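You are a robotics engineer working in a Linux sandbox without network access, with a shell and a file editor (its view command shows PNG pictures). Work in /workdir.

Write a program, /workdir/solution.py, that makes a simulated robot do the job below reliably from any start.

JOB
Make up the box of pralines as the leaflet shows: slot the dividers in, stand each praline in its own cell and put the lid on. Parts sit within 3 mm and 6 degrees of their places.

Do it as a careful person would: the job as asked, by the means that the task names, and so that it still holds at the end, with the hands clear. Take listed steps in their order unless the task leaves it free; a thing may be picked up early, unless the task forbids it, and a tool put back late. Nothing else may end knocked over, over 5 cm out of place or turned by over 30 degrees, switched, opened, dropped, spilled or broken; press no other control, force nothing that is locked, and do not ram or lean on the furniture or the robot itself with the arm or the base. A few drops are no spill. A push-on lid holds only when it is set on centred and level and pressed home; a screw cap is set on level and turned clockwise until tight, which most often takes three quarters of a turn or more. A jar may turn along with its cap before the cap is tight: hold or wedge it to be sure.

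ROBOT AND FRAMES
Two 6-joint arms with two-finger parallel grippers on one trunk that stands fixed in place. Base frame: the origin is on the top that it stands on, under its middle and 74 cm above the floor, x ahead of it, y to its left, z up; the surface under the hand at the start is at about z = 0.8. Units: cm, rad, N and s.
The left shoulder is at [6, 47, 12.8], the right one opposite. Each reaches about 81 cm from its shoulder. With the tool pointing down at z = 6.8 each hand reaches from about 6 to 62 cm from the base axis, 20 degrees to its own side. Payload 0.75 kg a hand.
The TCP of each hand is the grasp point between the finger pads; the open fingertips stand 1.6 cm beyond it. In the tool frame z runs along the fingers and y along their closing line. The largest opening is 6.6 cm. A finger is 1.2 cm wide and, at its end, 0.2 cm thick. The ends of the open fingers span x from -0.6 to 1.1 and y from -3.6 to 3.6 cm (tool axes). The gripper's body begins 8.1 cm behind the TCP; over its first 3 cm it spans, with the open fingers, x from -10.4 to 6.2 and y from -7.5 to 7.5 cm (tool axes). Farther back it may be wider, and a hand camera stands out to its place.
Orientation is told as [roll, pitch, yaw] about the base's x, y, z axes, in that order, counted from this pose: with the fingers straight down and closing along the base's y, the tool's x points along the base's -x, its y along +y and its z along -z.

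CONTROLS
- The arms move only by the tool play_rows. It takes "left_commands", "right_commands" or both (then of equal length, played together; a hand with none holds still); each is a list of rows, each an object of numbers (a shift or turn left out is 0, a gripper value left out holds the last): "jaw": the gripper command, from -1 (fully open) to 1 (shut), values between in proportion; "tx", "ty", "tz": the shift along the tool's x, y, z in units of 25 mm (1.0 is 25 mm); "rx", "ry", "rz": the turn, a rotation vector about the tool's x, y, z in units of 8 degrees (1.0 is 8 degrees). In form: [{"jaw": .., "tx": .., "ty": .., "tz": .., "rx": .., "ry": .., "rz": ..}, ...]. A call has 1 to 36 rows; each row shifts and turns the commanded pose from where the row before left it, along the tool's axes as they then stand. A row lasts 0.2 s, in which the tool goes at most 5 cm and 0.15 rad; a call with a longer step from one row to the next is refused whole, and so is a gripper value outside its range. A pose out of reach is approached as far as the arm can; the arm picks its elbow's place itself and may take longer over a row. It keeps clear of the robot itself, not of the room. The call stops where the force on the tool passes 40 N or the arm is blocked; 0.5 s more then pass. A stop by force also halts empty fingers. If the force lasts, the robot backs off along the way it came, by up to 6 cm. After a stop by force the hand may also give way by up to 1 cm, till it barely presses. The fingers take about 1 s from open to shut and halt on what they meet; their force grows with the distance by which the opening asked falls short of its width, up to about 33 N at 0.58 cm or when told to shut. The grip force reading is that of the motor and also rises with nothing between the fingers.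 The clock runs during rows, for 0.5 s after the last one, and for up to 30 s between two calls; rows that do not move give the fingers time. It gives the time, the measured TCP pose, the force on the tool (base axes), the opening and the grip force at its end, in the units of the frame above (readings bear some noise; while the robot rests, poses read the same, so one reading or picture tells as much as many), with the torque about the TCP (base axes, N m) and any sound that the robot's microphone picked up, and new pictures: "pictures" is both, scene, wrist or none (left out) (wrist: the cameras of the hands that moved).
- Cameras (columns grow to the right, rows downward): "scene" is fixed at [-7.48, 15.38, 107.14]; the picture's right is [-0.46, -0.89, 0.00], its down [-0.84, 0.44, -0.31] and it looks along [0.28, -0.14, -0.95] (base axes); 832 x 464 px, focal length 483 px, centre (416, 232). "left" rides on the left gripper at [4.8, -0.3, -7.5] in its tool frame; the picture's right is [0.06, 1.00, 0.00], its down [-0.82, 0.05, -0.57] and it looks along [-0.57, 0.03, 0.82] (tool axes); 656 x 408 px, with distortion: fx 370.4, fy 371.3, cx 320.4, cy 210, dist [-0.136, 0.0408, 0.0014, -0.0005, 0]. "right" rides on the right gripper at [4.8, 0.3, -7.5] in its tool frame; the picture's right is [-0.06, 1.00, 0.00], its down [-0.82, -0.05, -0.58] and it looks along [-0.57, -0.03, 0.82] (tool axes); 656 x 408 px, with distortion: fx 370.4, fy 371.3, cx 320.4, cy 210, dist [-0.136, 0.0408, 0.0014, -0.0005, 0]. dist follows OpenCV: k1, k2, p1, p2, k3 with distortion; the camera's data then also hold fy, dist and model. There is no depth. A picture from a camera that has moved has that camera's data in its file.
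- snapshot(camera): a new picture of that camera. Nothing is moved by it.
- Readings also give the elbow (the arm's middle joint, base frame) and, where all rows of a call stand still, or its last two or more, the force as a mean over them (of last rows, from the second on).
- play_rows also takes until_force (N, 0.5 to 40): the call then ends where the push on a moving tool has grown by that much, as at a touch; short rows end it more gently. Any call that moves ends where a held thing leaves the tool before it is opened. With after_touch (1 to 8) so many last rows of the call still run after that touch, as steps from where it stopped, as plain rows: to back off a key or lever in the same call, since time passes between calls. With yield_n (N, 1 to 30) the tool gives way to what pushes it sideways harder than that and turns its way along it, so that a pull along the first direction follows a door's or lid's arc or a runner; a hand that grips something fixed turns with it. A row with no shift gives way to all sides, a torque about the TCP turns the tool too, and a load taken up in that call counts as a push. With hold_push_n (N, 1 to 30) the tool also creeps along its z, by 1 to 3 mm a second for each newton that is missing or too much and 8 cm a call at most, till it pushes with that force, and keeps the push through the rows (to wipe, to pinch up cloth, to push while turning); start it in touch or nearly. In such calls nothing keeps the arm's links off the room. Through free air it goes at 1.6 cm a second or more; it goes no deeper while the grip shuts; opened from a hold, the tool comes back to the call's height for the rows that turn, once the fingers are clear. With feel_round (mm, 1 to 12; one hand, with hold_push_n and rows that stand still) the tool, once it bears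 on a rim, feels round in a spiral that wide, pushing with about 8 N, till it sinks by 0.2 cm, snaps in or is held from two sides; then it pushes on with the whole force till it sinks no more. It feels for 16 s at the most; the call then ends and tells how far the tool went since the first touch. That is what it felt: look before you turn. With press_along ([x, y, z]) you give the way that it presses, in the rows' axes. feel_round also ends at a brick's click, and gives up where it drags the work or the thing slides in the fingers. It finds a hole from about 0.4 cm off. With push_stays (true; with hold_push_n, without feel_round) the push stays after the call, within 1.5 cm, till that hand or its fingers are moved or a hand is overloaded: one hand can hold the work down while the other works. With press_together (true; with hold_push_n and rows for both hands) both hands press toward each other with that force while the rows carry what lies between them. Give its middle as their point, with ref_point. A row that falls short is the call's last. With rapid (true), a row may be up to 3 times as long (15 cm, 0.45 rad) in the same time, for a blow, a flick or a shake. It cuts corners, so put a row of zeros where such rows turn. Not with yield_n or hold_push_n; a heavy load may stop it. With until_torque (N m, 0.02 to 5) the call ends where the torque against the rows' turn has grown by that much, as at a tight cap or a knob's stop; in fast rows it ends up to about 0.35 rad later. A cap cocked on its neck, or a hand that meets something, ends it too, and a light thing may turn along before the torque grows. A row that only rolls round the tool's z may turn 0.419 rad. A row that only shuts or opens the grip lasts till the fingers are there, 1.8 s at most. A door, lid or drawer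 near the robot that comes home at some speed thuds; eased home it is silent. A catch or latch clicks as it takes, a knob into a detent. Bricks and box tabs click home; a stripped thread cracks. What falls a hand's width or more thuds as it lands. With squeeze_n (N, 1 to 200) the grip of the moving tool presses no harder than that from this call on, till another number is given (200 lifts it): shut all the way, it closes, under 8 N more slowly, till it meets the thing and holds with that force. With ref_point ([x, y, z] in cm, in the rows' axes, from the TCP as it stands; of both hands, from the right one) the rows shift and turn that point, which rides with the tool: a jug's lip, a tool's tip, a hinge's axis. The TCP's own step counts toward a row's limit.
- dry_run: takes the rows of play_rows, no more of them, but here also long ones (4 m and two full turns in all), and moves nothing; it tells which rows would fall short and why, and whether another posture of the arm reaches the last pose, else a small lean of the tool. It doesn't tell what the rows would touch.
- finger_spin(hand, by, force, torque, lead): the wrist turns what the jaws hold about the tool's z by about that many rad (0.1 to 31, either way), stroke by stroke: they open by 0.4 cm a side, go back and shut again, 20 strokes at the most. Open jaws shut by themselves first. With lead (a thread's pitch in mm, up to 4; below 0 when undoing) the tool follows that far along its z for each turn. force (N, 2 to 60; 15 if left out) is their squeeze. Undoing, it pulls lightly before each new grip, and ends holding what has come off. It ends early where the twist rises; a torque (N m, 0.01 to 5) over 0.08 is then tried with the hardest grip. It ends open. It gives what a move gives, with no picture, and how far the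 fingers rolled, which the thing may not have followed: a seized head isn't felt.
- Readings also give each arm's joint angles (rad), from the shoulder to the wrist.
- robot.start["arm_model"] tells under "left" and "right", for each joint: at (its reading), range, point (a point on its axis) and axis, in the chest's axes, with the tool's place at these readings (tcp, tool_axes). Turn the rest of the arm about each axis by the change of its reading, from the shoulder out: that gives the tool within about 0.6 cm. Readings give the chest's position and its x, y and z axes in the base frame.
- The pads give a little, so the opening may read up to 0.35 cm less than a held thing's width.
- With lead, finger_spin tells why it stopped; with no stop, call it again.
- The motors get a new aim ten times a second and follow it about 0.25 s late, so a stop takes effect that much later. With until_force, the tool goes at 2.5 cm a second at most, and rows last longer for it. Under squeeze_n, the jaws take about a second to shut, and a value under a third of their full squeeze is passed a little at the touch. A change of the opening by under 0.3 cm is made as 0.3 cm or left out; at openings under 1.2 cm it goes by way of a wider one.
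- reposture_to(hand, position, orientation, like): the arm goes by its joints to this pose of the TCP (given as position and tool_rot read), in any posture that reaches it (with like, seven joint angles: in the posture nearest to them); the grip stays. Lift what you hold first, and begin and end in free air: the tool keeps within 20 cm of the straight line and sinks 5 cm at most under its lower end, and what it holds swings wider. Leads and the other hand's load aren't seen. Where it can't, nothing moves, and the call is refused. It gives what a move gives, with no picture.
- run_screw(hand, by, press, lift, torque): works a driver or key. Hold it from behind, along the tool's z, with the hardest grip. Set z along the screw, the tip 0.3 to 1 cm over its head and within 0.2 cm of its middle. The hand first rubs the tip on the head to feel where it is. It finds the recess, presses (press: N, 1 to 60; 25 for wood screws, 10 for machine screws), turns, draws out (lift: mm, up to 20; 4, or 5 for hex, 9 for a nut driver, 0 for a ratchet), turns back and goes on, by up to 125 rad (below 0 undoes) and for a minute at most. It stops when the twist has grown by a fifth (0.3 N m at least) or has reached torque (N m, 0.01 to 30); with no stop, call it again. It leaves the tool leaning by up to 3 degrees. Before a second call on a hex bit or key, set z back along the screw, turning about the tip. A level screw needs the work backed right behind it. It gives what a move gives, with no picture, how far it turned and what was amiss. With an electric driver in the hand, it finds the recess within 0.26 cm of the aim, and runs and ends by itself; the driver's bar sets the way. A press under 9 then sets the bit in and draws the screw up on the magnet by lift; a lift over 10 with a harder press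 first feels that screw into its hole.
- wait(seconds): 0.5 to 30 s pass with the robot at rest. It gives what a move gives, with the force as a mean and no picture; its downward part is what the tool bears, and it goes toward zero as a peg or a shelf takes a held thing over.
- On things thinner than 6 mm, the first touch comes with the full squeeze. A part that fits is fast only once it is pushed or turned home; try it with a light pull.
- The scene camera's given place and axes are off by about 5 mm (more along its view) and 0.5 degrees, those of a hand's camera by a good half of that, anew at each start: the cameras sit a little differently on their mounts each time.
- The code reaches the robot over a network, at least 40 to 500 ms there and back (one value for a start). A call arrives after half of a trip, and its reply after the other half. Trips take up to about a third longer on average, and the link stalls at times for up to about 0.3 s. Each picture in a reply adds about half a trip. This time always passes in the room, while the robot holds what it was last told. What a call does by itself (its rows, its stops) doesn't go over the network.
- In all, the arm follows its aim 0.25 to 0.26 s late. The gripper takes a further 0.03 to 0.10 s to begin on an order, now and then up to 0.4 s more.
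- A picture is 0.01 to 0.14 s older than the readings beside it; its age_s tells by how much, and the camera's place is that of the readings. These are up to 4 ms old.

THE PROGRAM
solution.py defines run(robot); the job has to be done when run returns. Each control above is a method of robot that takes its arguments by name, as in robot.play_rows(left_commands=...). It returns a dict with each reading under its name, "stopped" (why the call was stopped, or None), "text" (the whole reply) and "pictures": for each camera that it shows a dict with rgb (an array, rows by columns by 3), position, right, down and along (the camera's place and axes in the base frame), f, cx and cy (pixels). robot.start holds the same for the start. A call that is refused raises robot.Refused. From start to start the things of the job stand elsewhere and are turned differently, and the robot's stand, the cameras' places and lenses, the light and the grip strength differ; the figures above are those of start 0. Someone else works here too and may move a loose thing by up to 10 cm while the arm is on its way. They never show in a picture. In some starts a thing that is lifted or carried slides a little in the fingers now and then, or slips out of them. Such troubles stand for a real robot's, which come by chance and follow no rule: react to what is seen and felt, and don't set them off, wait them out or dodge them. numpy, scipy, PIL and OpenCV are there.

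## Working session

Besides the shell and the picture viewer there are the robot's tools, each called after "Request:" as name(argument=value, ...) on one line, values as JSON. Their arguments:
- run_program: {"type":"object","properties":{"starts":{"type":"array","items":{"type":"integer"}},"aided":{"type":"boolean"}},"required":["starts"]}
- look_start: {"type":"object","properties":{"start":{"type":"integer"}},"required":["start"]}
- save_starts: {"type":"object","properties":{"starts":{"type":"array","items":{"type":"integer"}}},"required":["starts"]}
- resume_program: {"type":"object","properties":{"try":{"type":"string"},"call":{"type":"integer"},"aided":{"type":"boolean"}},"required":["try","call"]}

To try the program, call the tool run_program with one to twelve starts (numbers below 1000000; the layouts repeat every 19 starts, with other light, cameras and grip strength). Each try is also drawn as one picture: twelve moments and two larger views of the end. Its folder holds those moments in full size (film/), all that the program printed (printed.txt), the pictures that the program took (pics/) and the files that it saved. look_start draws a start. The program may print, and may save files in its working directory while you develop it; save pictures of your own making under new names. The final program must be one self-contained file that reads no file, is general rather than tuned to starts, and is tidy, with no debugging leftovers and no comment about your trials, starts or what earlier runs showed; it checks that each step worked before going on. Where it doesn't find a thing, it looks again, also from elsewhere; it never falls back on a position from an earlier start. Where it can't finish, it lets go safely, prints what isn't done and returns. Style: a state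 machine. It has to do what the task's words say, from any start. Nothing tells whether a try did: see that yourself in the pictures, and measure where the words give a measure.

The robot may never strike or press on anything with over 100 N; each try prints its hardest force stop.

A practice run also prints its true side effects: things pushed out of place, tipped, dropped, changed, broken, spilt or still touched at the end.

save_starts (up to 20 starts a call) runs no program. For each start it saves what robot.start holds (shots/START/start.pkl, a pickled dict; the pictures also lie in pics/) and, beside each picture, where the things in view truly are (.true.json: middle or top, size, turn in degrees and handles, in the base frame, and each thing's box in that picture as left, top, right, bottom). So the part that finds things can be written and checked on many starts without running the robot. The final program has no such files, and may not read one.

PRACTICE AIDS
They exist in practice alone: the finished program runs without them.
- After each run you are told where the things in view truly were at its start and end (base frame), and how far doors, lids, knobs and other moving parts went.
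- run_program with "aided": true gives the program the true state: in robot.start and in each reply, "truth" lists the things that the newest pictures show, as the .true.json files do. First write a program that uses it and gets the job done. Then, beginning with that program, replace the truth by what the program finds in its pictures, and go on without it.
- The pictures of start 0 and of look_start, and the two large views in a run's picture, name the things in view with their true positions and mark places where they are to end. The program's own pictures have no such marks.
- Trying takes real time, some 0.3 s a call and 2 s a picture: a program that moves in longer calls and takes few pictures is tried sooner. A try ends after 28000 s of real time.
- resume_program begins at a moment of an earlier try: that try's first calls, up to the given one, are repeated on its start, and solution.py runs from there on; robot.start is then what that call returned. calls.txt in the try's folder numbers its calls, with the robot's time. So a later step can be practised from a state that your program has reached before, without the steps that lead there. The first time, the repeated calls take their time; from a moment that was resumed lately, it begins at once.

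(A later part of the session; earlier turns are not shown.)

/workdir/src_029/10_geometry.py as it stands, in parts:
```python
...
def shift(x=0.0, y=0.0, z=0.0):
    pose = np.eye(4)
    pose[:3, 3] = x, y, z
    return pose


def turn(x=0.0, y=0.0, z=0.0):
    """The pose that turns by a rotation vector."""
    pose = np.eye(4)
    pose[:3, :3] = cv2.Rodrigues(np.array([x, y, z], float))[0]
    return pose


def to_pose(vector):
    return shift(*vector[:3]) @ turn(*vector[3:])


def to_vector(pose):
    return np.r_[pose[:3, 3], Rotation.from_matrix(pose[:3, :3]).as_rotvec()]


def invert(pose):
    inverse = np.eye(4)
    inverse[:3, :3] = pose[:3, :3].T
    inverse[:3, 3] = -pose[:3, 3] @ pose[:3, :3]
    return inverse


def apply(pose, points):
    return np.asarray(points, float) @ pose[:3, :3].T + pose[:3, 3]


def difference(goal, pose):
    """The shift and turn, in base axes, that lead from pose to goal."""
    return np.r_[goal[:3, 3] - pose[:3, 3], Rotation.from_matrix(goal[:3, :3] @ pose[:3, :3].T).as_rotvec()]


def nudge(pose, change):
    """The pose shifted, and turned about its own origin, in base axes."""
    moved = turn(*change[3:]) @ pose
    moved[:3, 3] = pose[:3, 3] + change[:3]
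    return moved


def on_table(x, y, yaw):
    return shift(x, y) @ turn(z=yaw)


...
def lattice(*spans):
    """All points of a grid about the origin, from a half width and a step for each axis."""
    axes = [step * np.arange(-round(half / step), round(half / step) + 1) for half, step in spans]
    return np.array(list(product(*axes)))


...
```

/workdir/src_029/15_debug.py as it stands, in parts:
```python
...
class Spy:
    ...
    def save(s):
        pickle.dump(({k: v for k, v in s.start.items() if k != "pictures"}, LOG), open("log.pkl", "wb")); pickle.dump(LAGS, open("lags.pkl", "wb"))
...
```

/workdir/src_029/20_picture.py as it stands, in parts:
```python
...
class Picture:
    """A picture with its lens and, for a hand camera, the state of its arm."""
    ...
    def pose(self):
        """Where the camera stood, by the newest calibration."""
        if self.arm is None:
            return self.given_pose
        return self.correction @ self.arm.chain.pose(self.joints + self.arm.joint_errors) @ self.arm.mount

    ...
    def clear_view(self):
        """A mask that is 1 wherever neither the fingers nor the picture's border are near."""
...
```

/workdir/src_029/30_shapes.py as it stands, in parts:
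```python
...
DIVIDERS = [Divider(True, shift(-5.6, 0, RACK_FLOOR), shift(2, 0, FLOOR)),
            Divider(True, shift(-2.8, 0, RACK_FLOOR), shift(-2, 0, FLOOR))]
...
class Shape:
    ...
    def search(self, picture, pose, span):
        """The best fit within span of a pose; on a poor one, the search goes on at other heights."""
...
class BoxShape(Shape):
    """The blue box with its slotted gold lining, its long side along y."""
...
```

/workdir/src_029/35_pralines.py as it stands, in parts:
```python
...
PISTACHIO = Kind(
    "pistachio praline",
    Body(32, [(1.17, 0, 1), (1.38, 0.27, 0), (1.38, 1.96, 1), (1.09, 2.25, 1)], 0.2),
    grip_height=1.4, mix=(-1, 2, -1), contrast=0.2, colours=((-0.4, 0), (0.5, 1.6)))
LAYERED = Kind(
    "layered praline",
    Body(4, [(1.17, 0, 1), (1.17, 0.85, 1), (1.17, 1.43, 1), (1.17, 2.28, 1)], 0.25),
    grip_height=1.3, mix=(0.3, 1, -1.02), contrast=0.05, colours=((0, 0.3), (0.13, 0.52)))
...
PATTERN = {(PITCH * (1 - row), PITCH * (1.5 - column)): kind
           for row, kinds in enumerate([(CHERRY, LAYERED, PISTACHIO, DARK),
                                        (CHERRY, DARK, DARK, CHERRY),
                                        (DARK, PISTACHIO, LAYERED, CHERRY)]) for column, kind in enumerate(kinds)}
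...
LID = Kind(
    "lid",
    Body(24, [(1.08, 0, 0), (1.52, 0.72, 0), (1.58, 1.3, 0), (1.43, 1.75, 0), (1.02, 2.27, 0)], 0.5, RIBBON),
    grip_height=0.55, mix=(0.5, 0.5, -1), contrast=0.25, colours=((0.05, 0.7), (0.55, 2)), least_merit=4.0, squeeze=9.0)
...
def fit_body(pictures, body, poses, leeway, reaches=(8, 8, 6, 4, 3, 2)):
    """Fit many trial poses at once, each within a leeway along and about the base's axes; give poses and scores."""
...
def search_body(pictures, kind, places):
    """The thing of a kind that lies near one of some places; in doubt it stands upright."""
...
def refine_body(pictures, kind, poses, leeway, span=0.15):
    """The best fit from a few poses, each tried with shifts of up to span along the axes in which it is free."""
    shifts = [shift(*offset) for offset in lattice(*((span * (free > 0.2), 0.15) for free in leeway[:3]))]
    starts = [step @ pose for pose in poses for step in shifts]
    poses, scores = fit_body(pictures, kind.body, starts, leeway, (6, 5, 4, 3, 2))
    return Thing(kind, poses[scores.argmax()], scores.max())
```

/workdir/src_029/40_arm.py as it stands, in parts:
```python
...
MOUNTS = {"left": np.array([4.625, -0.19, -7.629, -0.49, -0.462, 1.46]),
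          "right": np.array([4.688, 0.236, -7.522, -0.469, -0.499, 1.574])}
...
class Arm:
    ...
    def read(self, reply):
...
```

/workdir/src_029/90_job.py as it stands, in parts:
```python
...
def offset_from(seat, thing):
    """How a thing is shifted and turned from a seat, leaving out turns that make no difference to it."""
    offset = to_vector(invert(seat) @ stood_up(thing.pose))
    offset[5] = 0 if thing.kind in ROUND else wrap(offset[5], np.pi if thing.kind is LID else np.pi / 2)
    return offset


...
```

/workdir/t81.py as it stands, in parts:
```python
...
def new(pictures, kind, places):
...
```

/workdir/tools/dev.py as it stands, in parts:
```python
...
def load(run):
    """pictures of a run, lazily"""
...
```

```bash
cd /workdir && cat src/30_shapes.py | head -150; cat > tools/meas.py <<'E'
import sys,json,glob,types
sys.path.insert(0,'/workdir')
exec(open('/workdir/tools/dev.py').read())
def pic(run,n,opening=6.6):
    f=glob.glob(f'/workdir/runs/{run}/pics/{n:03d}_*.png')[0];d=json.load(open(f[:-4]+'.json'));d['rgb']=cv2.imread(f)[...,::-1].copy()
    p=Picture(d);name=f.split('_')[-1][:-4]
    p.arm=types.SimpleNamespace(mount=to_pose(MOUNTS[name]));p.opening=opening;p.clear=p.clear_view();p.arm=None;p.index=n
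    return p
def anchored(run,n,bx,by):
    p=pic(run,n);box=on_table(bx,by,0)
    things=[apply(np.eye(4),(*c,PATTERN[c].seat_height)) for c in PATTERN]
    shape=BoxShape(DIVIDERS,things)
    best=None
    for rx,ry in lattice((.06,.06),(.06,.06)):
        start=invert(nudge(p.pose,np.array([0,0,0,rx,ry,0])))@box
        f=shape.search(p,start,1.5)
        if best is None or f.agreeing>best.agreeing: best=f
    p.given_pose=box@invert(best.pose);p.box=box
    print(n,best.share,best.agreeing)
    return p,box
E
python - <<'E'
exec(open('/workdir/tools/meas.py').read())
for ns in ((642,644,646),(649,651,653),(657,659,661)):
    P=[anchored('029_start38005',n,31,-5) for n in ns];box=P[0][1];P=[p for p,_ in P]
    for c in PATTERN:
        if PATTERN[c] in (LAYERED,PISTACHIO):
            seat=box@shift(*c,PATTERN[c].seat_height)
            try:
                t=search_body(P,PATTERN[c],[seat[:3,3]]);print(c,PATTERN[c].name,round(t.merit,1),mm(offset_from(seat,t)),np.array(STATE['rival']))
            except Exception as e: print(c,e)
E
```

```text
# ---------------------------------------------------------------- box, rack and dividers

PITCH = 4.0
FLOOR, RIM = 1.2, 2.98
DIVIDER_HEIGHT = 1.8
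RACK_FLOOR = 0.8


@dataclass(eq=False)
class Divider:
    """A divider: the pose of the middle of its lower edge in the rack and in the box, y along it."""
    long: bool
    in_rack: np.ndarray
    in_box: np.ndarray

    @property
    def half_length(self):
        return 8.2 if self.long else 6.2

    @property
    def show_height(self):
        """How high over the floor of the box its ends show best to the watching hand."""
        return 3.3 if self.long else 9.0


DIVIDERS = [Divider(True, shift(-5.6, 0, RACK_FLOOR), shift(2, 0, FLOOR)),
            Divider(True, shift(-2.8, 0, RACK_FLOOR), shift(-2, 0, FLOOR))]
DIVIDERS += [Divider(False, shift(2.8 * k, 0, RACK_FLOOR), shift(0, PITCH * (k - 1), FLOOR) @ turn(z=np.pi / 2))
             for k in range(3)]


class Shape:
    """A thing built of convex prisms, each with a tone from 0 (dark) to 1 (bright); nan is unknown."""
    backdrop = np.nan
    mix = (1.0, 0.0, -0.9)  # the blend of red, green and blue in which the tones show

    def __init__(self):
        self.planes, self.tones, self.edges = [], [], []

    def plate(self, pose, outline, thickness, tone, top=None, tracked=True):
        """Add a plate with an outline in the y and z of a pose, between two values of its x."""
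        near, far = (apply(pose, [(x, y, z) for y, z in outline]) for x in thickness)
        following = np.roll(near, -1, 0)
        faces = np.array([near[:3], far[:3], *zip(near, following, far)])
        normals = unit(np.cross(faces[:, 1] - faces[:, 0], faces[:, 2] - faces[:, 0]))
        normals *= np.sign((normals * (faces[:, 0] - (near + far).mean(0) / 2)).sum(1))[:, None]
        planes, tones = np.tile([0, 0, 1, 1e6], (8, 1)), np.full(8, float(tone))
        planes[:len(faces)] = np.c_[normals, (normals * faces[:, 0]).sum(1)]
        if top is not None:
            tones[planes[:, 2] > 0.9] = top
        self.planes.append(planes)
        self.tones.append(tones)
        if tracked:
            self.edges += [*zip(near, following), *zip(far, np.roll(far, -1, 0)), *zip(near, far)]

    def block(self, pose, xs, ys, zs, tone, **options):
        self.plate(pose, [(ys[0], zs[0]), (ys[1], zs[0]), (ys[1], zs[1]), (ys[0], zs[1])], xs, tone, **options)

    def comb(self, pose, teeth, half_length, height, thickness, tone, **options):
        """Add a row of plates parted by slots with flared mouths."""
        slot = np.array([(0.157, 0), (0.157, height - 0.41), (0.27, height)])
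        end = np.array([(half_length, 0), (half_length, height)])
        for k in range(teeth):
            left = slot + [(k - teeth / 2) * PITCH, 0] if k else end * [-1, 1]
            right = slot * [-1, 1] + [(k + 1 - teeth / 2) * PITCH, 0] if k < teeth - 1 else end
            self.plate(pose, np.r_[left[::-1], right], thickness, tone, **options)

    def divider(self, divider, pose, tone):
        faces, length = (-0.105, 0.105), divider.half_length
        if divider.long:
            self.comb(pose, 4, length, DIVIDER_HEIGHT, faces, tone, top=1.0)
            self.block(pose, faces, (-5, 5), (0, DIVIDER_HEIGHT / 2), tone, tracked=False)
        else:
            self.comb(pose @ shift(z=DIVIDER_HEIGHT) @ turn(y=np.pi), 3, length, DIVIDER_HEIGHT, faces, tone, top=1.0)
            self.block(pose, faces, (-3, 3), (DIVIDER_HEIGHT / 2, DIVIDER_HEIGHT), tone, top=1.0, tracked=False)

    def hand(self, tool):
        """Add a shut hand, which only hides things."""
        self.plate(tool, [(-3.4, -5), (3.4, -5), (0.4, 1.7), (-0.4, 1.7)], (-0.9, 1.2), np.nan, tracked=False)

    def trace(self, origin, rays):
        """The depth and the tone of what each ray meets first."""
        planes = np.array(self.planes, np.float32)
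        rates = (rays.astype(np.float32) @ planes[..., :3].reshape(-1, 3).T).reshape(len(rays), len(planes), 8)
        rates[np.abs(rates) < 1e-9] = 1e-9
        depths = (planes[..., 3] - planes[..., :3] @ origin.astype(np.float32)) / rates
        entries = np.where(rates < 0, depths, -1e9)
        entry = entries.max(2)
        entry[(entry > np.where(rates > 0, depths, 1e9).min(2)) | (entry < 0)] = np.inf
        rows, first = np.arange(len(rays)), entry.argmin(1)
        tones = np.array(self.tones)[first, entries[rows, first].argmax(1)]
        return entry[rows, first], np.where(np.isfinite(entry[rows, first]), tones, self.backdrop)

    def visible_edges(self, picture, pose, spacing=0.35):
        """Points on the edges that show with a clear step in tone, the brighter side on their right."""
        points, directions = [], []
        for a, b in self.edges:
            count = max(1, int(np.linalg.norm(b - a) / spacing))
            points.append(a + (b - a) * (np.arange(count)[:, None] + 0.5) / count)
            directions.append(np.tile(b - a, (count, 1)))
        points, directions = np.concatenate(points), unit(np.concatenate(directions))
        seen, camera = apply(pose, points), invert(pose)
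        pixels, normals = picture.edge_normals(seen, directions @ pose[:3, :3].T)
        keep = np.flatnonzero((seen[:, 2] > 1) & (sample(picture.clear, pixels) > 0.5))

        def beside(offset):
            return self.trace(camera[:3, 3], picture.rays(pixels[keep] + offset * normals[keep]) @ camera[:3, :3].T)

        (left_depth, left), (right_depth, right) = beside(-0.15), beside(0.15)
        shows = (np.abs(np.minimum(left_depth, right_depth) - seen[keep, 2]) < 0.12) & (np.abs(right - left) > 0.27)
        keep, left, right = keep[shows], left[shows], right[shows]
        wide = (np.abs(beside(-1.8)[1] - left) < 0.27) & (np.abs(beside(1.8)[1] - right) < 0.27)
        return points[keep[wide]], directions[keep[wide]] * np.sign(right - left)[wide, None]

    def channel(self, picture):
        return picture.rgb @ np.float32(self.mix)

    def fit(self, picture, pose, leeway=(3.0, 0.15), reaches=(8, 6, 4, 3, 2, 2)):
        return fit_edges(picture, self.channel(picture), lambda at: self.visible_edges(picture, at),
                         pose, np.repeat(leeway, 3), reaches)

    def search(self, picture, pose, span):
        """The best fit within span of a pose; on a poor one, the search goes on at other heights."""
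        step, fits = 2.5 * pose[2, 3] / picture.focal[0], []
        turns = [turn(z=yaw) for yaw, in lattice((0.016 * span, 0.016 * span))]
        for rise in np.array([0, 0.3, -0.3, 0.6, -0.6, 0.9, -0.9]) * span:
            start = shift(*(rise * unit(-pose[:3, 3]))) @ pose
            start = match_edges(picture, self.channel(picture), self.visible_edges(picture, start, 0.6), start,
                                lattice((span, step), (span, step), (0, 1)), turns)
            fits.append(self.fit(picture, start))
            if fits[-1].share > 0.87:
                break
        return max(fits, key=lambda fit: fit.share * (fit.agreeing > 40))


class BoxShape(Shape):
    """The blue box with its slotted gold lining, its long side along y."""
    backdrop = 0.4

    def __init__(self, dividers=(), pralines=()):
        super().__init__()
        height = RIM - FLOOR
        for quarter in range(4):
            pose = turn(z=quarter * np.pi / 2) @ shift(z=FLOOR)
            inner, half, teeth = (7.96, 5.96, 3) if quarter % 2 else (5.96, 7.96, 4)
            self.comb(pose, teeth, half, height, (inner, inner + 0.32), 1.0)
            wall = pose @ shift(inner)
            self.block(wall, (0.32, 0.55), (-half - 0.55, half + 0.55), (0, height - 0.1), 0.0, tracked=False)
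            self.block(wall, (1.14, 2.3), (-0.7 * half, 0.7 * half), (-0.4, -0.05), np.nan, tracked=False)
        self.block(np.eye(4), (-7.05, 7.05), (-9.04, 9.04), (0.8, FLOOR), 0.0)
642 0.7251184834123223 153
644 0.8391608391608392 120
646 0.8273381294964028 115
(4.0, 2.0) layered praline 8.5 [ 0.2  -0.24  0.03  0.    0.   -0.39] [8.51 9.14 1.3 ]
(4.0, -2.0) pistachio praline 8.4 [0.69 1.41 2.37 0.   0.   0.  ] [8.38 8.45 0.44]
(-4.0, 2.0) pistachio praline 2.8 [ 2.16 -0.13  2.6   0.    0.    0.  ] [2.79 2.92 1.06]
(-4.0, -2.0) layered praline 2.2 [ 6.98 -0.2   0.45  0.    0.   -0.07] [2.16 2.27 6.53]
649 0.9202127659574468 173
651 0.8551724137931035 124
653 0.7411167512690355 146
(4.0, 2.0) layered praline 7.0 [-0.52  1.16 -0.41  0.    0.    1.78] [5.48 7.01 8.7 ]
(4.0, -2.0) pistachio praline 6.4 [-0.31 -0.02  2.38  0.    0.    0.  ] [6.43 6.5  1.87]
(-4.0, 2.0) pistachio praline 6.8 [ 0.24 -1.07  2.58  0.    0.    0.  ] [6.75 6.86 1.58]
(-4.0, -2.0) layered praline 7.2 [-1.46 -1.36  2.67  0.    0.   -0.63] [7.18 8.2  2.8 ]
657 0.7237569060773481 131
659 0.8472222222222222 122
661 0.8273381294964028 115
(4.0, 2.0) layered praline 8.6 [ 0.25 -0.31  0.02  0.    0.   -0.34] [8.57 9.22 1.65]
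(4.0, -2.0) pistachio praline 8.3 [0.72 1.33 2.33 0.   0.   0.  ] [8.33 8.33 0.38]
(-4.0, 2.0) pistachio praline 2.9 [ 2.18 -0.29  2.43  0.    0.    0.  ] [2.93 3.17 1.27]
(-4.0, -2.0) layered praline 2.6 [-5.66 -0.56 -1.54  0.    0.   -0.09] [ 1.09  2.61 11.84]
```

```bash
cd /workdir && python - <<'E'
exec(open('/workdir/tools/meas.py').read())
for ns in ((623,625,628),):
    P=[anchored('029_start38005',n,31,-5) for n in ns];box=P[0][1];P=[p for p,_ in P]
    for c in PATTERN:
        if PATTERN[c] in (LAYERED,PISTACHIO):
            seat=box@shift(*c,PATTERN[c].seat_height)
            try:
                t=search_body(P,PATTERN[c],[seat[:3,3]]);print(c,PATTERN[c].name,round(t.merit,1),mm(offset_from(seat,t)),np.array(STATE['rival']))
            except Exception as e: print(c,e)
from PIL import Image
W=Image.new('RGB',(656*3,408*2))
for i,n in enumerate([609,615,623,625,628,631]):
    W.paste(Image.open(f'runs/029_start38005/pics/{n}_right.png'),(656*(i%3),408*(i//3)))
W.resize((1476,612)).save('/tmp/v.png')
E
```

```text
623 0.7688679245283019 163
625 0.7959183673469388 117
628 0.8652482269503546 122
(4.0, 2.0) layered praline 9.9 [-1.54 -1.28  2.76  0.    0.   -0.23] [ 9.87 10.07  0.57]
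(4.0, -2.0) pistachio praline 8.3 [0.35 1.08 2.75 0.   0.   0.  ] [8.34 8.29 0.63]
(-4.0, 2.0) pistachio praline 2.9 [ 1.66 -0.1   2.21  0.    0.    0.  ] [2.92 2.94 0.6 ]
(-4.0, -2.0) layered praline 3.0 [ 6.15 -0.13 -1.49  0.    0.    0.04] [3.05 3.47 0.47]
```

View /tmp/v.png

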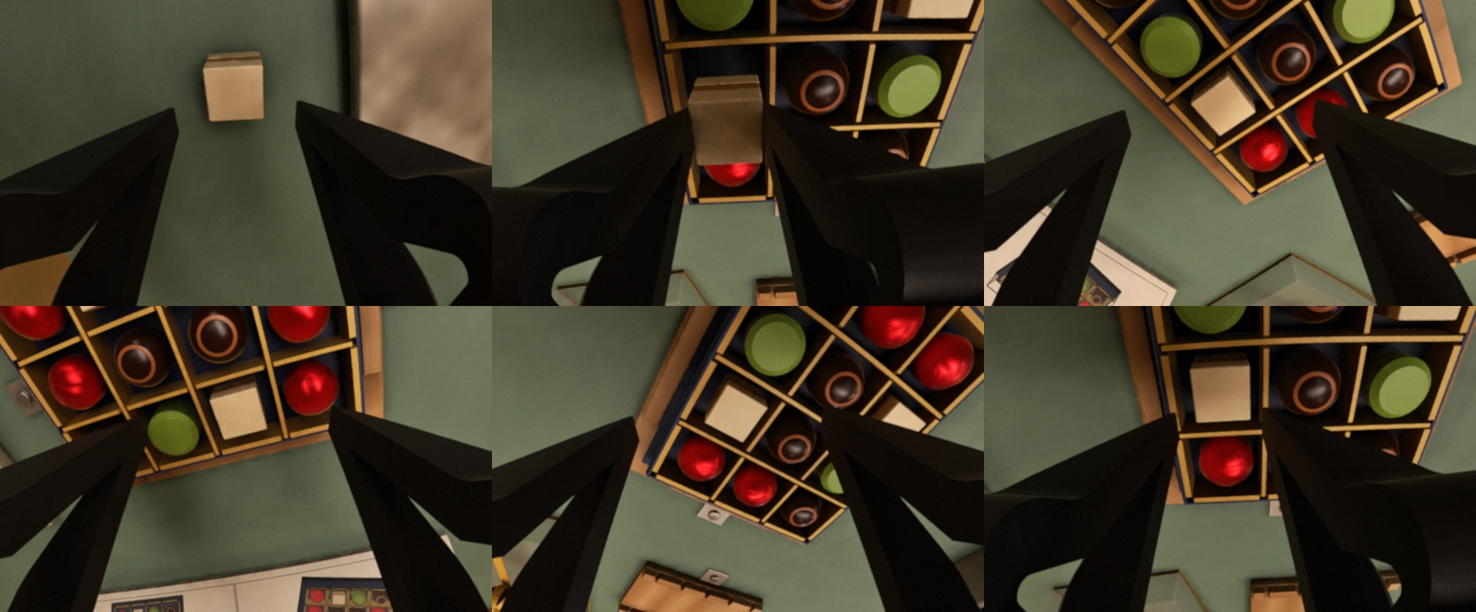

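```bash
cd /workdir && grep -h -B8 -A8 "^  centre" runs/02[678]_*/printed.txt | grep -E "CELL|approach|centre " | grep -A3 "CELL layered" | grep -B2 -A1 "^  centre" | cut -c1-170 | head -90; grep -c "^  centre" runs/02[678]_*/printed.txt | tr '\n' ' '
```

```text
STATE centre 543 1289.2
  approach 5 [-1.19 -0.8   2.   -0.13 -0.15 -0.3 ]
  centre left 0.2 2.32 2.0
  CELL layered praline (4.0, 2.0) 166 9.69 [-0.81 -0.96  2.69  0.    0.    0.64] [ 9.69 10.28  1.56]
--
STATE centre 569 1469.5
  approach 2 [ 0.42 -0.36 -0.02 -0.13  0.08  0.  ]
  centre left 0.4 2.27 3.7
  CELL layered praline (-4.0, -2.0) 169 8.33 [-1.36  0.5   2.39  0.    0.   -0.33] [ 8.33 10.23  1.06]
--
STATE centre 617 1504.9
  approach 3 [-0.01  0.17 -1.3   0.09  0.13  0.14]
  centre right 0.2 2.28 4.6
  CELL layered praline (-4.0, -2.0) 196 9.11 [-0.3  -1.39  2.44  0.    0.    0.23] [9.11 9.3  0.57]
--
STATE centre 563 1269.0
  approach 2 [-0.15  0.35 -1.35  0.19 -0.2  -0.13]
  centre left 0.4 2.27 4.6
  CELL layered praline (-4.0, -2.0) 169 11.98 [-1.07  0.6   2.24  0.    0.    0.2 ] [11.98 12.36  0.84]
--
STATE centre 641 1540.4
  approach 3 [-0.27  0.41  0.23  0.11 -0.03 -0.14]
  centre left 0.5 2.3 2.8
  CELL layered praline (4.0, 2.0) 186 10.74 [-0.88 -0.99  1.71  0.    0.    0.16] [10.74 10.84  0.71]
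--
STATE centre 552 1385.7
  approach 2 [-0.5   0.55 -0.73  0.08  0.01  0.06]
  centre left 0.2 2.34 1.9
  CELL layered praline (-4.0, -2.0) 169 10.69 [0.07 1.56 1.68 0.   0.   0.02] [10.69 12.48  1.11]
--
STATE centre 620 1578.9
  approach 3 [-0.42 -0.23 -0.62  0.27 -0.06 -0.13]
  centre left 0.2 2.28 3.3
  CELL layered praline (4.0, 2.0) 186 11.13 [-0.56  0.98  1.7   0.    0.   -0.04] [11.13 11.87  0.98]
--
STATE centre 536 1244.3
  approach 3 [-0.   -0.17 -0.    0.04  0.17 -0.04]
  centre left 0.2 2.27 3.4
  CELL layered praline (4.0, 2.0) 163 10.08 [-0.44 -0.95  2.42  0.    0.    0.15] [10.08 10.99  1.22]
--
STATE centre 647 1557.4
  approach 3 [-0.19 -0.17  0.42 -0.33 -0.29 -0.25]
  centre left 0.2 2.3 2.1
  CELL layered praline (-4.0, -2.0) 197 10.84 [-0.92  0.24  2.49  0.    0.    0.58] [10.84 11.21  0.87]
--
STATE centre 476 1051.3
  approach 2 [ 0.16 -0.4  -0.42  0.02  0.08 -0.17]
  centre left 0.4 2.28 4.4
  CELL layered praline (-4.0, -2.0) 146 8.55 [-1.6   0.2   2.4   0.    0.   -0.19] [ 8.55 10.2   1.44]
--
STATE centre 520 1161.2
  approach 5 [-1.15 -0.42 -2.    0.26  0.18  0.03]
  centre left 0.2 2.31 2.5
  CELL layered praline (4.0, 2.0) 158 8.88 [-1.1   0.57  2.19  0.    0.   -0.45] [ 8.88 11.07  1.66]
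--
STATE centre 580 1317.8
  approach 2 [-0.41  0.48 -0.78  0.02 -0.11 -0.02]
  centre left 0.4 2.26 3.8
  CELL layered praline (-4.0, -2.0) 170 10.71 [-0.49  1.49  2.45  0.    0.    0.23] [10.71 10.78  0.44]
--
STATE centre 549 1168.6
  approach 2 [ 0.58 -0.29 -0.07  0.28  0.1  -0.01]
  centre left 0.4 2.3 3.6
  CELL layered praline (-4.0, -2.0) 166 11.56 [-0.75  0.85  1.68  0.    0.    0.04] [11.56 12.33  1.18]
--
STATE centre 616 1382.3
  approach 1 [ 0.37  0.04 -1.3   0.19 -0.01  0.07]
  centre left 0.5 2.3 2.5
  CELL layered praline (4.0, 2.0) 180 10.56 [-0.72 -0.25  1.26  0.    0.   -0.44] [10.56 10.68  0.75]
--
STATE centre 704 1698.6
  approach 2 [-0.14 -0.16  1.36 -0.31 -0.07 -0.08]
  centre left 0.4 2.31 2.1
  CELL layered praline (-4.0, -2.0) 214 10.32 [-0.87 -1.28  1.77  0.    0.   -0.19] [10.32 11.12  1.06]
--
STATE centre 637 1594.0
  approach 4 [ 0.81  0.79  0.29  0.1   0.06 -0.03]
  centre left 0.2 2.29 4.5
  CELL layered praline (-4.0, -2.0) 184 10.2 [-0.75  2.13  2.83  0.    0.    0.2 ] [10.2  10.55  0.66]
STATE centre 656 1646.5
  approach 4 [ 0.18 -0.6   0.78 -0.17 -0.1   0.12]
  centre left 0.2 2.34 2.2
  CELL layered praline (-4.0, -2.0) 188 11.28 [-0.71  1.51  2.67  0.    0.    0.37] [11.28 11.31  0.76]
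runs/026_start190/printed.txt:4 runs/026_start191/printed.txt:3 runs/026_start192/printed.txt:1 runs/026_start193/printed.txt:3 runs/026_start194/printed.txt:2 runs/026_start195/printed.txt:0 runs/026_start198/printed.txt:1 runs/026_start199/printed.txt:0 runs/026_start201/printed.txt:2 runs/027_start196/printed.txt:1 runs/027_start197/printed.txt:3 runs/027_start199/printed.txt:1 runs/027_start200/printed.txt:1 runs/027_start202/printed.txt:6 runs/027_start203/printed.txt:3 runs/027_start204/printed.txt:2 runs/027_start205/printed.txt:2 runs/027_start206/printed.txt:1 runs/027_start207/printed.txt:2 runs/027_start208/printed.txt:1 runs/028_start19000/printed.txt:2 runs/028_start19001/printed.txt:4 runs/028_start19002/printed.txt:0 runs/028_start19003/printed.txt:3 runs/028_start19004/printed.txt:0 runs/028_start19005/printed.txt:0 runs/028_start19006/printed.txt:0 runs/028_start19007/printed.txt:2 runs/028_start19008/printed.txt:3 runs/028_start19011/printed.txt:2 runs/028_start19017/printed.txt:1 runs/028_start19018/printed.txt:3 
```

```bash
cd /workdir && cat > tools/appr.py <<'E'
import glob,re,sys,collections
import numpy as np
np.set_printoptions(suppress=True,linewidth=200,precision=1)
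R=collections.defaultdict(list)
for f in sorted(sum((glob.glob(f'/workdir/runs/{p}/printed.txt') for p in sys.argv[1:]),[])):
    st='';kind=''
    for n,l in enumerate(open(f)):
        if l.startswith('STATE'): st=l.split()[1]
        if l.startswith('  CELL'): kind=l.split()[1]
        if l.startswith('  approach'):
            v=[float(x) for x in re.findall(r'-?\d+\.?\d*',l)]
            R[st].append((v,f.split('/')[-2],n,kind))
for st,r in R.items():
    a=np.array([x[0] for x in r]);print(st,len(a),'tries',a[:,0].mean().round(1),'xy',np.percentile(np.hypot(a[:,1],a[:,2]),[50,90,99,100]),'z',np.percentile(a[:,3],[0,1,10,50,90,99,100]))
    for x in sorted(r,key=lambda x:x[0][3])[:4]: print('   ',x)
E
python tools/appr.py '026*' '027*' '028*'
```

```text
take_divider 155 tries 1.3 xy [0.8 1.2 1.5 1.6] z [-2.7 -1.5 -1.  -0.3  0.4  1.4  1.7]
    ([1.0, -1.0, 1.05, -2.74, 0.48, 0.18, -0.02], '026_start195', 119, '')
    ([1.0, 1.13, 0.32, -1.53, 0.05, 0.02, -0.08], '028_start19000', 57, '')
    ([2.0, -0.49, 0.41, -1.52, 0.3, -0.14, -0.09], '027_start204', 93, '')
    ([1.0, 0.12, 0.69, -1.44, -0.13, 0.27, 0.1], '028_start19011', 102, '')
slot_divider 192 tries 2.1 xy [0.6 0.9 1.3 1.4] z [-2.8 -1.9 -1.5 -0.4  0.9  2.   2.3]
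    ([5.0, 0.7, 0.48, -2.8, 0.49, 0.09, 0.04], '026_start195', 146, '')
    ([3.0, 0.1, -0.42, -2.02, -0.08, 0.17, 0.01], '028_start19011', 91, '')
    ([3.0, 0.4, -0.56, -1.94, 0.31, -0.17, 0.37], '026_start195', 35, '')
    ([2.0, -0.23, 0.31, -1.87, 0.15, 0.14, -0.04], '026_start198', 109, '')
take 473 tries 1.4 xy [0.7 1.1 1.3 1.9] z [-5.8 -1.9 -1.2 -0.2  0.8  2.2  2.8]
    ([3.0, -0.12, -0.87, -5.79, 0.44, 0.31, 0.26], '028_start19007', 423, 'pistachio')
    ([2.0, -0.5, 0.34, -2.48, -0.17, -0.15, 0.04], '027_start199', 350, 'pistachio')
    ([1.0, 0.59, 0.08, -2.19, -0.22, -0.14, -0.1], '026_start201', 355, 'cherry')
    ([2.0, 0.05, 1.08, -1.91, -0.04, -0.1, 0.16], '027_start203', 309, 'cherry')
put 437 tries 2.5 xy [0.6 1.1 2.2 2.8] z [-3.4 -1.8 -1.  -0.2  1.   3.5  5.4]
    ([5.0, 0.94, -2.01, -3.41, -0.3, -0.02, 0.13], '028_start19008', 193, 'dark')
    ([1.0, -0.82, -1.17, -2.18, 0.06, 0.04, 0.16], '028_start19011', 210, 'dark')
    ([5.0, -0.53, -2.23, -1.84, -0.23, 0.2, 0.16], '026_start191', 312, 'cherry')
    ([3.0, 0.09, -0.51, -1.8, -0.09, 0.13, -0.02], '028_start19001', 453, 'layered')
centre 59 tries 2.8 xy [0.5 0.8 1.3 1.4] z [-2.  -1.6 -1.2  0.   0.6  1.6  2. ]
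    ([5.0, -1.15, -0.42, -2.0, 0.26, 0.18, 0.03], '028_start19000', 396, 'layered')
    ([2.0, -0.15, 0.35, -1.35, 0.19, -0.2, -0.13], '026_start201', 416, 'layered')
    ([3.0, 0.45, -0.27, -1.32, -0.19, 0.02, -0.07], '026_start198', 142, 'dark')
    ([2.0, -0.4, -0.26, -1.32, 0.31, -0.01, -0.02], '026_start201', 245, 'cherry')
put_lid 32 tries 2.6 xy [0.5 0.8 1.1 1.1] z [-1.4 -1.3 -0.9  0.   0.9  1.6  1.8]
    ([1.0, 0.6, -0.4, -1.38, 0.1, 0.01, -0.05], '028_start19003', 560, 'layered')
    ([1.0, -0.21, 0.25, -1.18, 0.06, 0.41, 0.16], '027_start205', 469, 'dark')
    ([5.0, 0.12, 0.4, -0.95, -0.09, 0.22, 0.02], '026_start201', 491, 'layered')
    ([4.0, 0.21, 0.41, -0.92, 0.01, 0.07, 0.18], '026_start198', 503, 'dark')
```

```bash
cd /workdir && sed -n 416,440p runs/028_start19007/printed.txt | cut -c1-220; grep -h "turned in the" runs/02[678]_*/printed.txt | sort | uniq -c; for s in 38009 38010 38016; do ls runs/029_start$s/pics/*.png | xargs -n1 basename | tail -18 | tr '\n' ' '; echo; done; grep -h -A2 "STATE put_lid" runs/02[678]_*/printed.txt | grep held
```

```text
STATE choose 574 1402.7
STATE inspect 574 1402.7
  confirm 161 [('pi', 7.5, array([43.5 , -1.17,  1.18]), 0)]
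  expected [43.51 -1.22  1.12]
STATE decide 583 1428.2
  plan left 2.19 (-4.0, 2.0) [27.01 12.49  2.33] open 4.77 [0.01] [array([ -2.56,  -8.63, -16.53]), array([ 2.24, -8.72, 14.4 ])]
STATE take 583 1428.2
  before 164 7.18 [ 0.77 -0.95  0.1  -0.01  0.    0.  ]
  approach 3 [-0.12 -0.87 -5.79  0.44  0.31  0.26]
  grip 2.69 4.7 tips 1.55
STATE lift 590 1446.1
STATE put 591 1448.1
  held 165 7.32 2.69 [-0.34  0.4  -0.3   0.01  0.01  0.  ]
  locate box 165 0.93 93 [ 1.14 -0.77 -0.5 ]
  approach 3 [-0.57 -0.49 -0.94 -0.28  0.04 -0.1 ]
  down 0.1 [ 0.24 -0.34 -0.37] [-1.1, 2.2, 4.6]
STATE release 597 1463.2
STATE choose 599 1467.4
STATE check_cell 599 1467.4
  locate box 166 0.95 126 [ 0.9  -0.5  -0.03]
  locate box 167 0.81 192 [ 2.15 -0.37  0.08]
  locate box 168 0.89 152 [ 0.5  -0.51  0.29]
  CELL pistachio praline (-4.0, 2.0) 168 7.53 [0.12 0.23 2.88 0.   0.   0.  ] [7.53 7.54 0.52]
STATE choose 606 1482.3
STATE inspect 606 1482.3
733_left.png 740_left.png 742_left.png 744_left.png 747_left.png 749_left.png 751_left.png 754_left.png 760_left.png 763_left.png 770_left.png 772_left.png 774_left.png 777_left.png 783_left.png 792_left.png 794_left.png 796_left.png 
812_left.png 819_left.png 821_left.png 823_left.png 826_left.png 828_left.png 830_left.png 833_left.png 838_left.png 840_left.png 848_left.png 850_left.png 853_left.png 856_left.png 862_left.png 870_left.png 872_left.png 874_left.png 
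675_left.png 683_left.png 685_left.png 687_left.png 690_left.png 692_left.png 694_left.png 698_left.png 705_left.png 707_left.png 715_left.png 717_left.png 719_left.png 722_left.png 729_left.png 738_left.png 740_left.png 742_left.png 
  held 194 6.57 3.12 [ 0.01  0.4  -0.07 -0.27 -0.26  0.33]
  held 193 8.23 3.12 [ 0.06  0.05  0.02 -0.13 -2.02  0.07]
  held 177 10.06 3.14 [-0.42  0.07  0.06  0.35 -1.97  0.04]
  held 184 9.8 3.14 [-0.6   0.05 -0.09 -0.19 -1.78 -0.  ]
  held 215 6.45 3.12 [-0.03  0.29 -0.29 -0.17 -0.32 -0.31]
  held 181 7.04 3.12 [-1.94 -0.07 -0.2  -0.25  1.06 -1.08]
  held 201 8.9 3.13 [-0.35 -0.02 -0.32 -0.31 -1.38 -0.  ]
  held 190 11.18 3.11 [-0.92 -0.03 -0.31 -0.26 -2.28  0.07]
  held 179 8.61 3.15 [-0.05  0.16 -0.39 -0.6  -0.46 -0.02]
  held 205 6.82 3.14 [-0.03 -0.05 -0.65 -0.27 -0.11  0.21]
  held 178 6.85 3.12 [-0.    0.29 -0.68 -0.2  -0.43  0.03]
  held 179 10.35 3.15 [-0.41  0.04 -0.17  0.21 -1.74  0.1 ]
  held 192 10.99 3.12 [-0.32  0.05 -0.65  0.13 -1.93 -0.18]
  held 189 9.84 3.12 [-0.3   0.05  0.19 -0.35 -1.9   0.24]
  held 200 6.33 3.15 [-0.05  0.02 -0.22  0.02 -0.52 -0.16]
  held 180 6.78 3.13 [ 0.04  0.12 -0.34 -0.51 -0.12  0.19]
  held 180 7.71 3.12 [-0.01 -0.06 -0.52 -0.32 -0.07  0.12]
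  held 175 6.29 3.13 [ 0.04 -0.11 -0.42 -0.92  0.02  0.09]
  held 205 6.2 3.13 [-0.11  0.32 -0.65 -0.3  -0.56 -0.1 ]
  held 178 10.22 3.13 [-0.48  0.03 -0.49 -0.18 -1.86  0.15]
  held 186 9.76 3.16 [ 0.01 -0.05 -0.15 -0.01 -2.07  0.25]
  held 204 8.63 3.13 [-0.23 -0.04  0.05  0.14 -2.32  0.08]
Setback: the left arm was stopped: stopped in row 8 (left hand): the held thing left the tool; the commanded pose is now the measured one
  held 206 12.57 3.13 [-0.09 -0.03 -0.38  0.25 -0.79  0.22]
  held 217 9.63 3.13 [-0.2   0.01 -0.3  -0.18 -2.04 -0.01]
  held 165 6.53 3.12 [ 0.01  0.08 -0.43 -0.57 -0.28  0.05]
  held 168 10.53 3.14 [-0.04  0.05 -0.59 -0.09 -1.58  0.23]
  held 191 6.6 3.12 [-0.04  0.32 -0.51 -0.55 -0.11  0.04]
  held 207 8.81 3.13 [-0.48  0.01 -0.51 -0.08 -1.86  0.28]
  held 188 10.28 3.13 [-0.51 -0.02 -0.38 -0.63 -1.81 -0.32]
  held 219 9.61 3.13 [-0.62  0.07 -0.82 -0.01 -2.45  0.01]
  held 168 6.12 3.13 [-0.02  0.33 -0.19 -0.68 -0.77  0.09]
  held 215 6.12 3.13 [-0.09  0.45 -0.56 -0.21 -0.59 -0.16]
```

```bash
cd /workdir && python - <<'E'
from PIL import Image
W=Image.new('RGB',(656*3,408*3))
for r,(s,ns) in enumerate([(38009,(754,760,783)),(38010,(833,838,862)),(38016,(698,705,729))]):
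    for i,n in enumerate(ns):
        W.paste(Image.open(f'runs/029_start{s}/pics/{n}_left.png'),(656*i,408*r))
W.resize((1476,918)).save('/tmp/v.png')
E
```

```text
(no output)
```

View /tmp/v.png

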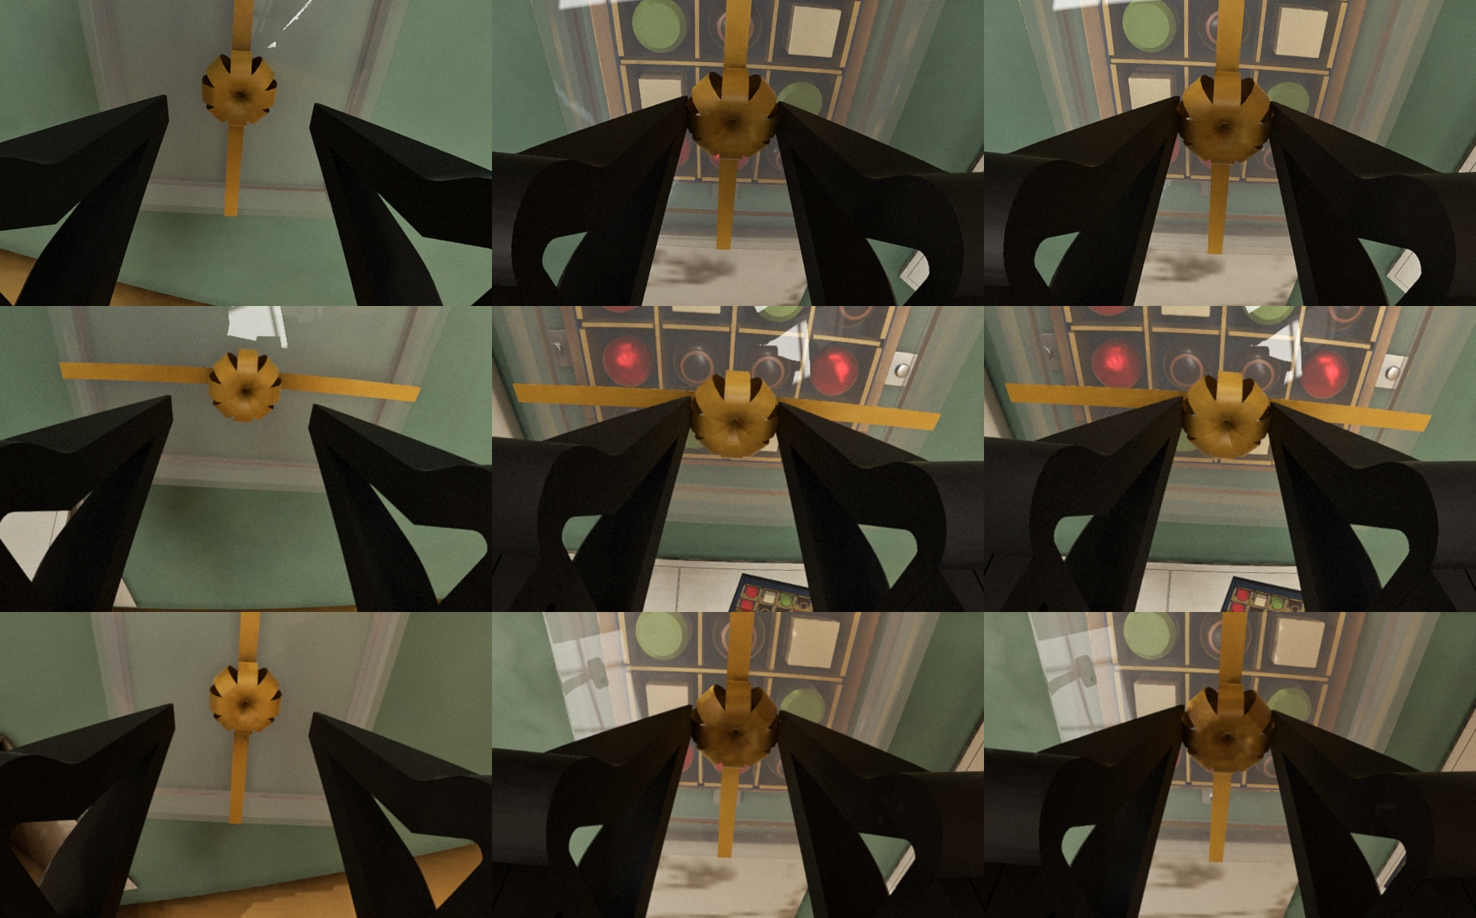

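```bash
cd /workdir && python - <<'E'
exec(open('/workdir/tools/meas.py').read())
rng=np.random.default_rng(0)
for s,ns in [(38009,(760,783)),(38010,(838,862)),(38016,(705,729))]:
    for n in ns:
        p=pic(f'029_start{s}',n,3.12)
        tool=p.pose@invert(to_pose(MOUNTS['left']))
        place=apply(tool,(0.22,0,1.0))
        starts=[shift(*(place+o))@turn(rx,ry,0)@turn(z=np.pi/2+y) for o in lattice((.4,.2),(.4,.2),(.3,.3)) for y in (-.08,0,.08) for rx,ry in [(0,0)]]
        poses,sc=fit_body([p],LID.body,starts,(1,1,1,.1,.1,.1))
        best=poses[sc.argmax()]
        res=[]
        for k in range(12):
            e=nudge(best,rng.normal(0,1,6)*[.05,.05,.05,.01,.01,.01])
            h=refine_body([p],LID,[e@turn(z=y) for y, in lattice((0.3,0.05))],(0.15,0.15,0.15,0.03,0.03,0.06),0)
            res.append((h.merit,np.hypot(*difference(h.pose,e)[3:5])))
        print(s,n,round(sc.max(),1),mm(to_vector(invert(tool)@best))[:3],np.array(res)[:,0].round(1),np.array(res)[:,1].max().round(3))
E
```

```text
38009 760 7.0 [ 3.53  0.69 10.13] [7.  7.  7.  7.  7.  7.  7.  7.  6.9 7.  7.  6.9] 0.022
38009 783 7.2 [3.43 0.68 7.17] [7.2 7.2 7.2 7.2 7.2 7.2 7.2 7.2 7.2 7.2 7.1 7.2] 0.015
38010 838 10.6 [ 3.6   1.27 15.06] [10.6 10.5  9.8 10.5 10.5 10.6 10.5 10.6 10.6 10.6 10.6 10.6] 0.019
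38010 862 10.2 [ 3.61  1.18 14.18] [10.1 10.1 10.1 10.  10.1 10.1 10.2 10.1 10.1 10.1 10.  10.1] 0.03
38016 705 7.1 [ 2.08  1.59 14.44] [7.  7.2 5.9 7.1 7.1 7.1 7.  7.  7.1 7.1 7.1 7. ] 0.028
38016 729 7.2 [ 2.21  1.55 11.03] [7.2 7.2 7.1 7.2 7.2 7.2 7.2 7.2 7.2 7.1 7.  7. ] 0.019
```

```bash
cd /workdir && cat tools/t68.py; cat tools/ed.py; for r in runs/02[78]_*; do echo -n "$(basename $r):$(ls $r/pics 2>/dev/null | wc -l) "; done; ls *.pkl; df -h . | tail -1
```

```text
def sub(f,a,b,n=1):
    p='/workdir/src/'+f;s=open(p).read();assert s.count(a)==n,(f,a,s.count(a));open(p,'w').write(s.replace(a,b))
027_start196:0 027_start197:0 027_start199:0 027_start200:0 027_start202:0 027_start203:0 027_start204:0 027_start205:0 027_start206:0 027_start207:0 027_start208:0 028_start19000:0 028_start19001:0 028_start19002:0 028_start19003:0 028_start19004:0 028_start19005:0 028_start19006:0 028_start19007:0 028_start19008:0 028_start19011:0 028_start19017:0 028_start19018:0 close.pkl
lying.pkl
probe1.pkl
room_021_start117.pkl
room_021_start120.pkl
room_021_start125.pkl
room_021_start132.pkl
/dev/vda        252G  3.0G   79G   4% /cat: tools/t68.py: No such file or directory
```

```bash
cd /workdir && ls tools . ; cat t68.py 2>/dev/null; cat src/50_calibration.py
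```

```text
.:
build.py
close.pkl
exp
exp1.py
exp2.py
exp3.py
exp4.py
exp5.py
lying.pkl
o1
o2
o3
o4
pics
probe1.pkl
room_021_start117.pkl
room_021_start120.pkl
room_021_start125.pkl
room_021_start132.pkl
runs
shots
solution.py
solution_029.py
src
src_019
src_026b
src_027
src_028
src_029
start0
t1.py
t10.py
t11.py
t12.py
t13.py
t14.py
t15.py
t16.py
t17.py
t18.py
t19.py
t2.py
t20.py
t21.py
t22.py
t23.py
t24.py
t25.py
t26.py
t27.py
t28.py
t29.py
t3.py
t30.py
t31.py
t32.py
t33.py
t34.py
t35.py
t36.py
t37.py
t38.py
t39.py
t4.py
t40.py
t41.py
t5.py
t50.py
t51.py
t52.py
t6.py
t60.py
t61.py
t62.py
t63.py
t64.py
t65.py
t66.py
t67.py
t68.py
t69.py
t7.py
t70.py
t71.py
t72.py
t73.py
t74.py
t8.py
t80.py
t81.py
t9.py
tools
v

tools:
appr.py
cells.py
ch.py
crop.py
crops.py
dev.py
divlog.py
ed.py
kin.py
lib0.py
lint.py
logs.py
meas.py
mont.py
plot.py
pral.py
puts.py
t53.py
t54.py
tr.py
vis.py
exec(open('/workdir/tools/pral.py').read())
def room_of(run):
    f=f'/workdir/room_{run}.pkl';st,log,get=load(run);arms=[Arm(FakeRobot(st),c) for c in('left','right')]
    if not os.path.exists(f):
        P=[get(i) for i,l in enumerate(log) if l['tag']=='survey'][:11]
        L=int(run.split('start')[1])%19;bc={1:(21,0),6:(21,0),17:(31,-5),5:(31,-5),0:(31,5),4:(26,5)}.get(L,(31,10))
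        R=Room(P,shift(*bc));T=R.spot(P);pickle.dump((R.__dict__,[(t.kind.name,t.pose,t.merit) for t in T]),open(f,'wb'))
    d,T=pickle.load(open(f,'rb'));R=Room.__new__(Room);R.__dict__=d
    return R,arms,[Thing({k.name:k for k in PRALINES+[LID]}[n],p,m) for n,p,m in T]
def settle(kind,goal):
    t=deg(goal);r={CHERRY:0 if t<33 else 52 if t<63 else 124 if t<150 else 180,DARK:0 if t<45 else 90 if t<118 else 140,PISTACHIO:0 if t<40 else 90 if t<135 else 180}[kind]
    p=shift(*goal[:3,3])@turn(z=bearing(goal[:3,2]))@shift(np.radians(r-t)*1.4)@turn(y=np.radians(r));p[2,3]=kind.body.rest_height(p);return p
def simulate(R,arms,things,t,verbose=True):
    others=[o for o in things if distance(o.place,t.place)>2.2];out=[]
    seats={c:R.box@shift(*c,t.kind.seat_height) for c in PATTERN if PATTERN[c] is t.kind}
    for step in range(8):
        t0=time.time();pl=Planner(R,arms,t,others);plan=best_plan(p for a in arms for p in pl.plans(a,seats))
        if plan is None: out.append('NONE');break
        if plan.cell: out.append('cell');break
        t=Thing(t.kind,settle(t.kind,plan.goal));out.append(f"{plan.arm.name[0]}{plan.cost:.0f}({plan.goal[0,3]:.0f},{plan.goal[1,3]:.0f}){deg(plan.goal)}>{deg(t.pose)} {time.time()-t0:.0f}s")
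    return out
if __name__=='__main__':
    run=sys.argv[1];R,arms,things=room_of(run);print([(t.kind.name[:2],round(t.merit)) for t in things])
    im=np.dstack([np.clip(R.elbow_room*15,0,255)]*3).astype(np.uint8)
    for t in things: cv2.circle(im,tuple(((t.place[:2]-MAP[0,0,:2])/MAP_STEP)[::-1].astype(int)),6,(0,0,255),-1)
    cv2.imwrite(f'v/room{run[-3:]}.png',im[::-1,::-1])
    rng=np.random.default_rng(0)
    for t in [t for t in things if t.kind in (CHERRY,)]:
        tilt=rng.choice([180,124]);p=shift(*t.place)@turn(z=rng.uniform(0,6.3))@turn(y=np.radians(tilt))
        print(t.place.round(),tilt,simulate(R,arms,things,Thing(CHERRY,p)),flush=True)
# ---------------------------------------------------------------- calibration

class Calibration:
    """Joint errors of the arms and places of the fixed things, from sightings by the hand cameras."""

    def __init__(self, arms):
        self.arms = arms
        self.places = {}
        self.sightings = []

    def pose_of(self, name):
        return on_table(*self.places[name])

    def add(self, name, picture, fit):
        chain, joints, thing = picture.arm.chain, picture.joints + picture.arm.joint_errors, self.pose_of(name)
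        slides, turns = chain.jacobian(joints).reshape(2, 3, 6)
        slides = slides + np.cross(turns.T, thing[:3, 3] - chain.pose(joints)[:3, 3]).T
        play = 0.0015 * np.r_[thing[:3, :3].T @ slides, thing[:3, :3].T @ turns]
        spread = np.linalg.inv(fit.information) + play @ play.T + np.diag(np.repeat([0.03, 0.001], 3) ** 2)
        self.sightings.append((name, picture.arm, picture.joints, fit.pose, np.linalg.inv(np.linalg.cholesky(spread))))
        self.solve()

    def solve(self):
        names = list(self.places)
        reaches = [arm.chain.jacobian(arm.chain.home)[:3] for arm in self.arms]

        def unpack(values):
            return dict(zip(self.arms, values[:12].reshape(2, 6))), dict(zip(names, values[12:].reshape(-1, 3)))

        def misses(values):
            errors, places = unpack(values)
            rows = [values[:12] / 0.045, (values[12:] - start[12:]) / 100]
            rows += [reach @ errors[arm] / 0.7 for arm, reach in zip(self.arms, reaches)]
            for name, arm, joints, seen, weight in self.sightings:
                camera = arm.chain.pose(joints + errors[arm]) @ arm.mount
                rows.append(weight @ to_vector(invert(camera @ seen) @ on_table(*places[name])))
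            return np.concatenate(rows)

        start = np.concatenate([arm.joint_errors for arm in self.arms] + [self.places[name] for name in names])
        result = least_squares(misses, start, jac=lambda v: numeric_jacobian(misses, v), x_scale="jac",
                               loss="soft_l1", f_scale=2.5, max_nfev=20, ftol=1e-4)
        errors, self.places = unpack(result.x)
        self.residual = result.fun[18 + 3 * len(names):].reshape(-1, 6)  #D
        for arm in self.arms:
            arm.joint_errors = errors[arm]
```

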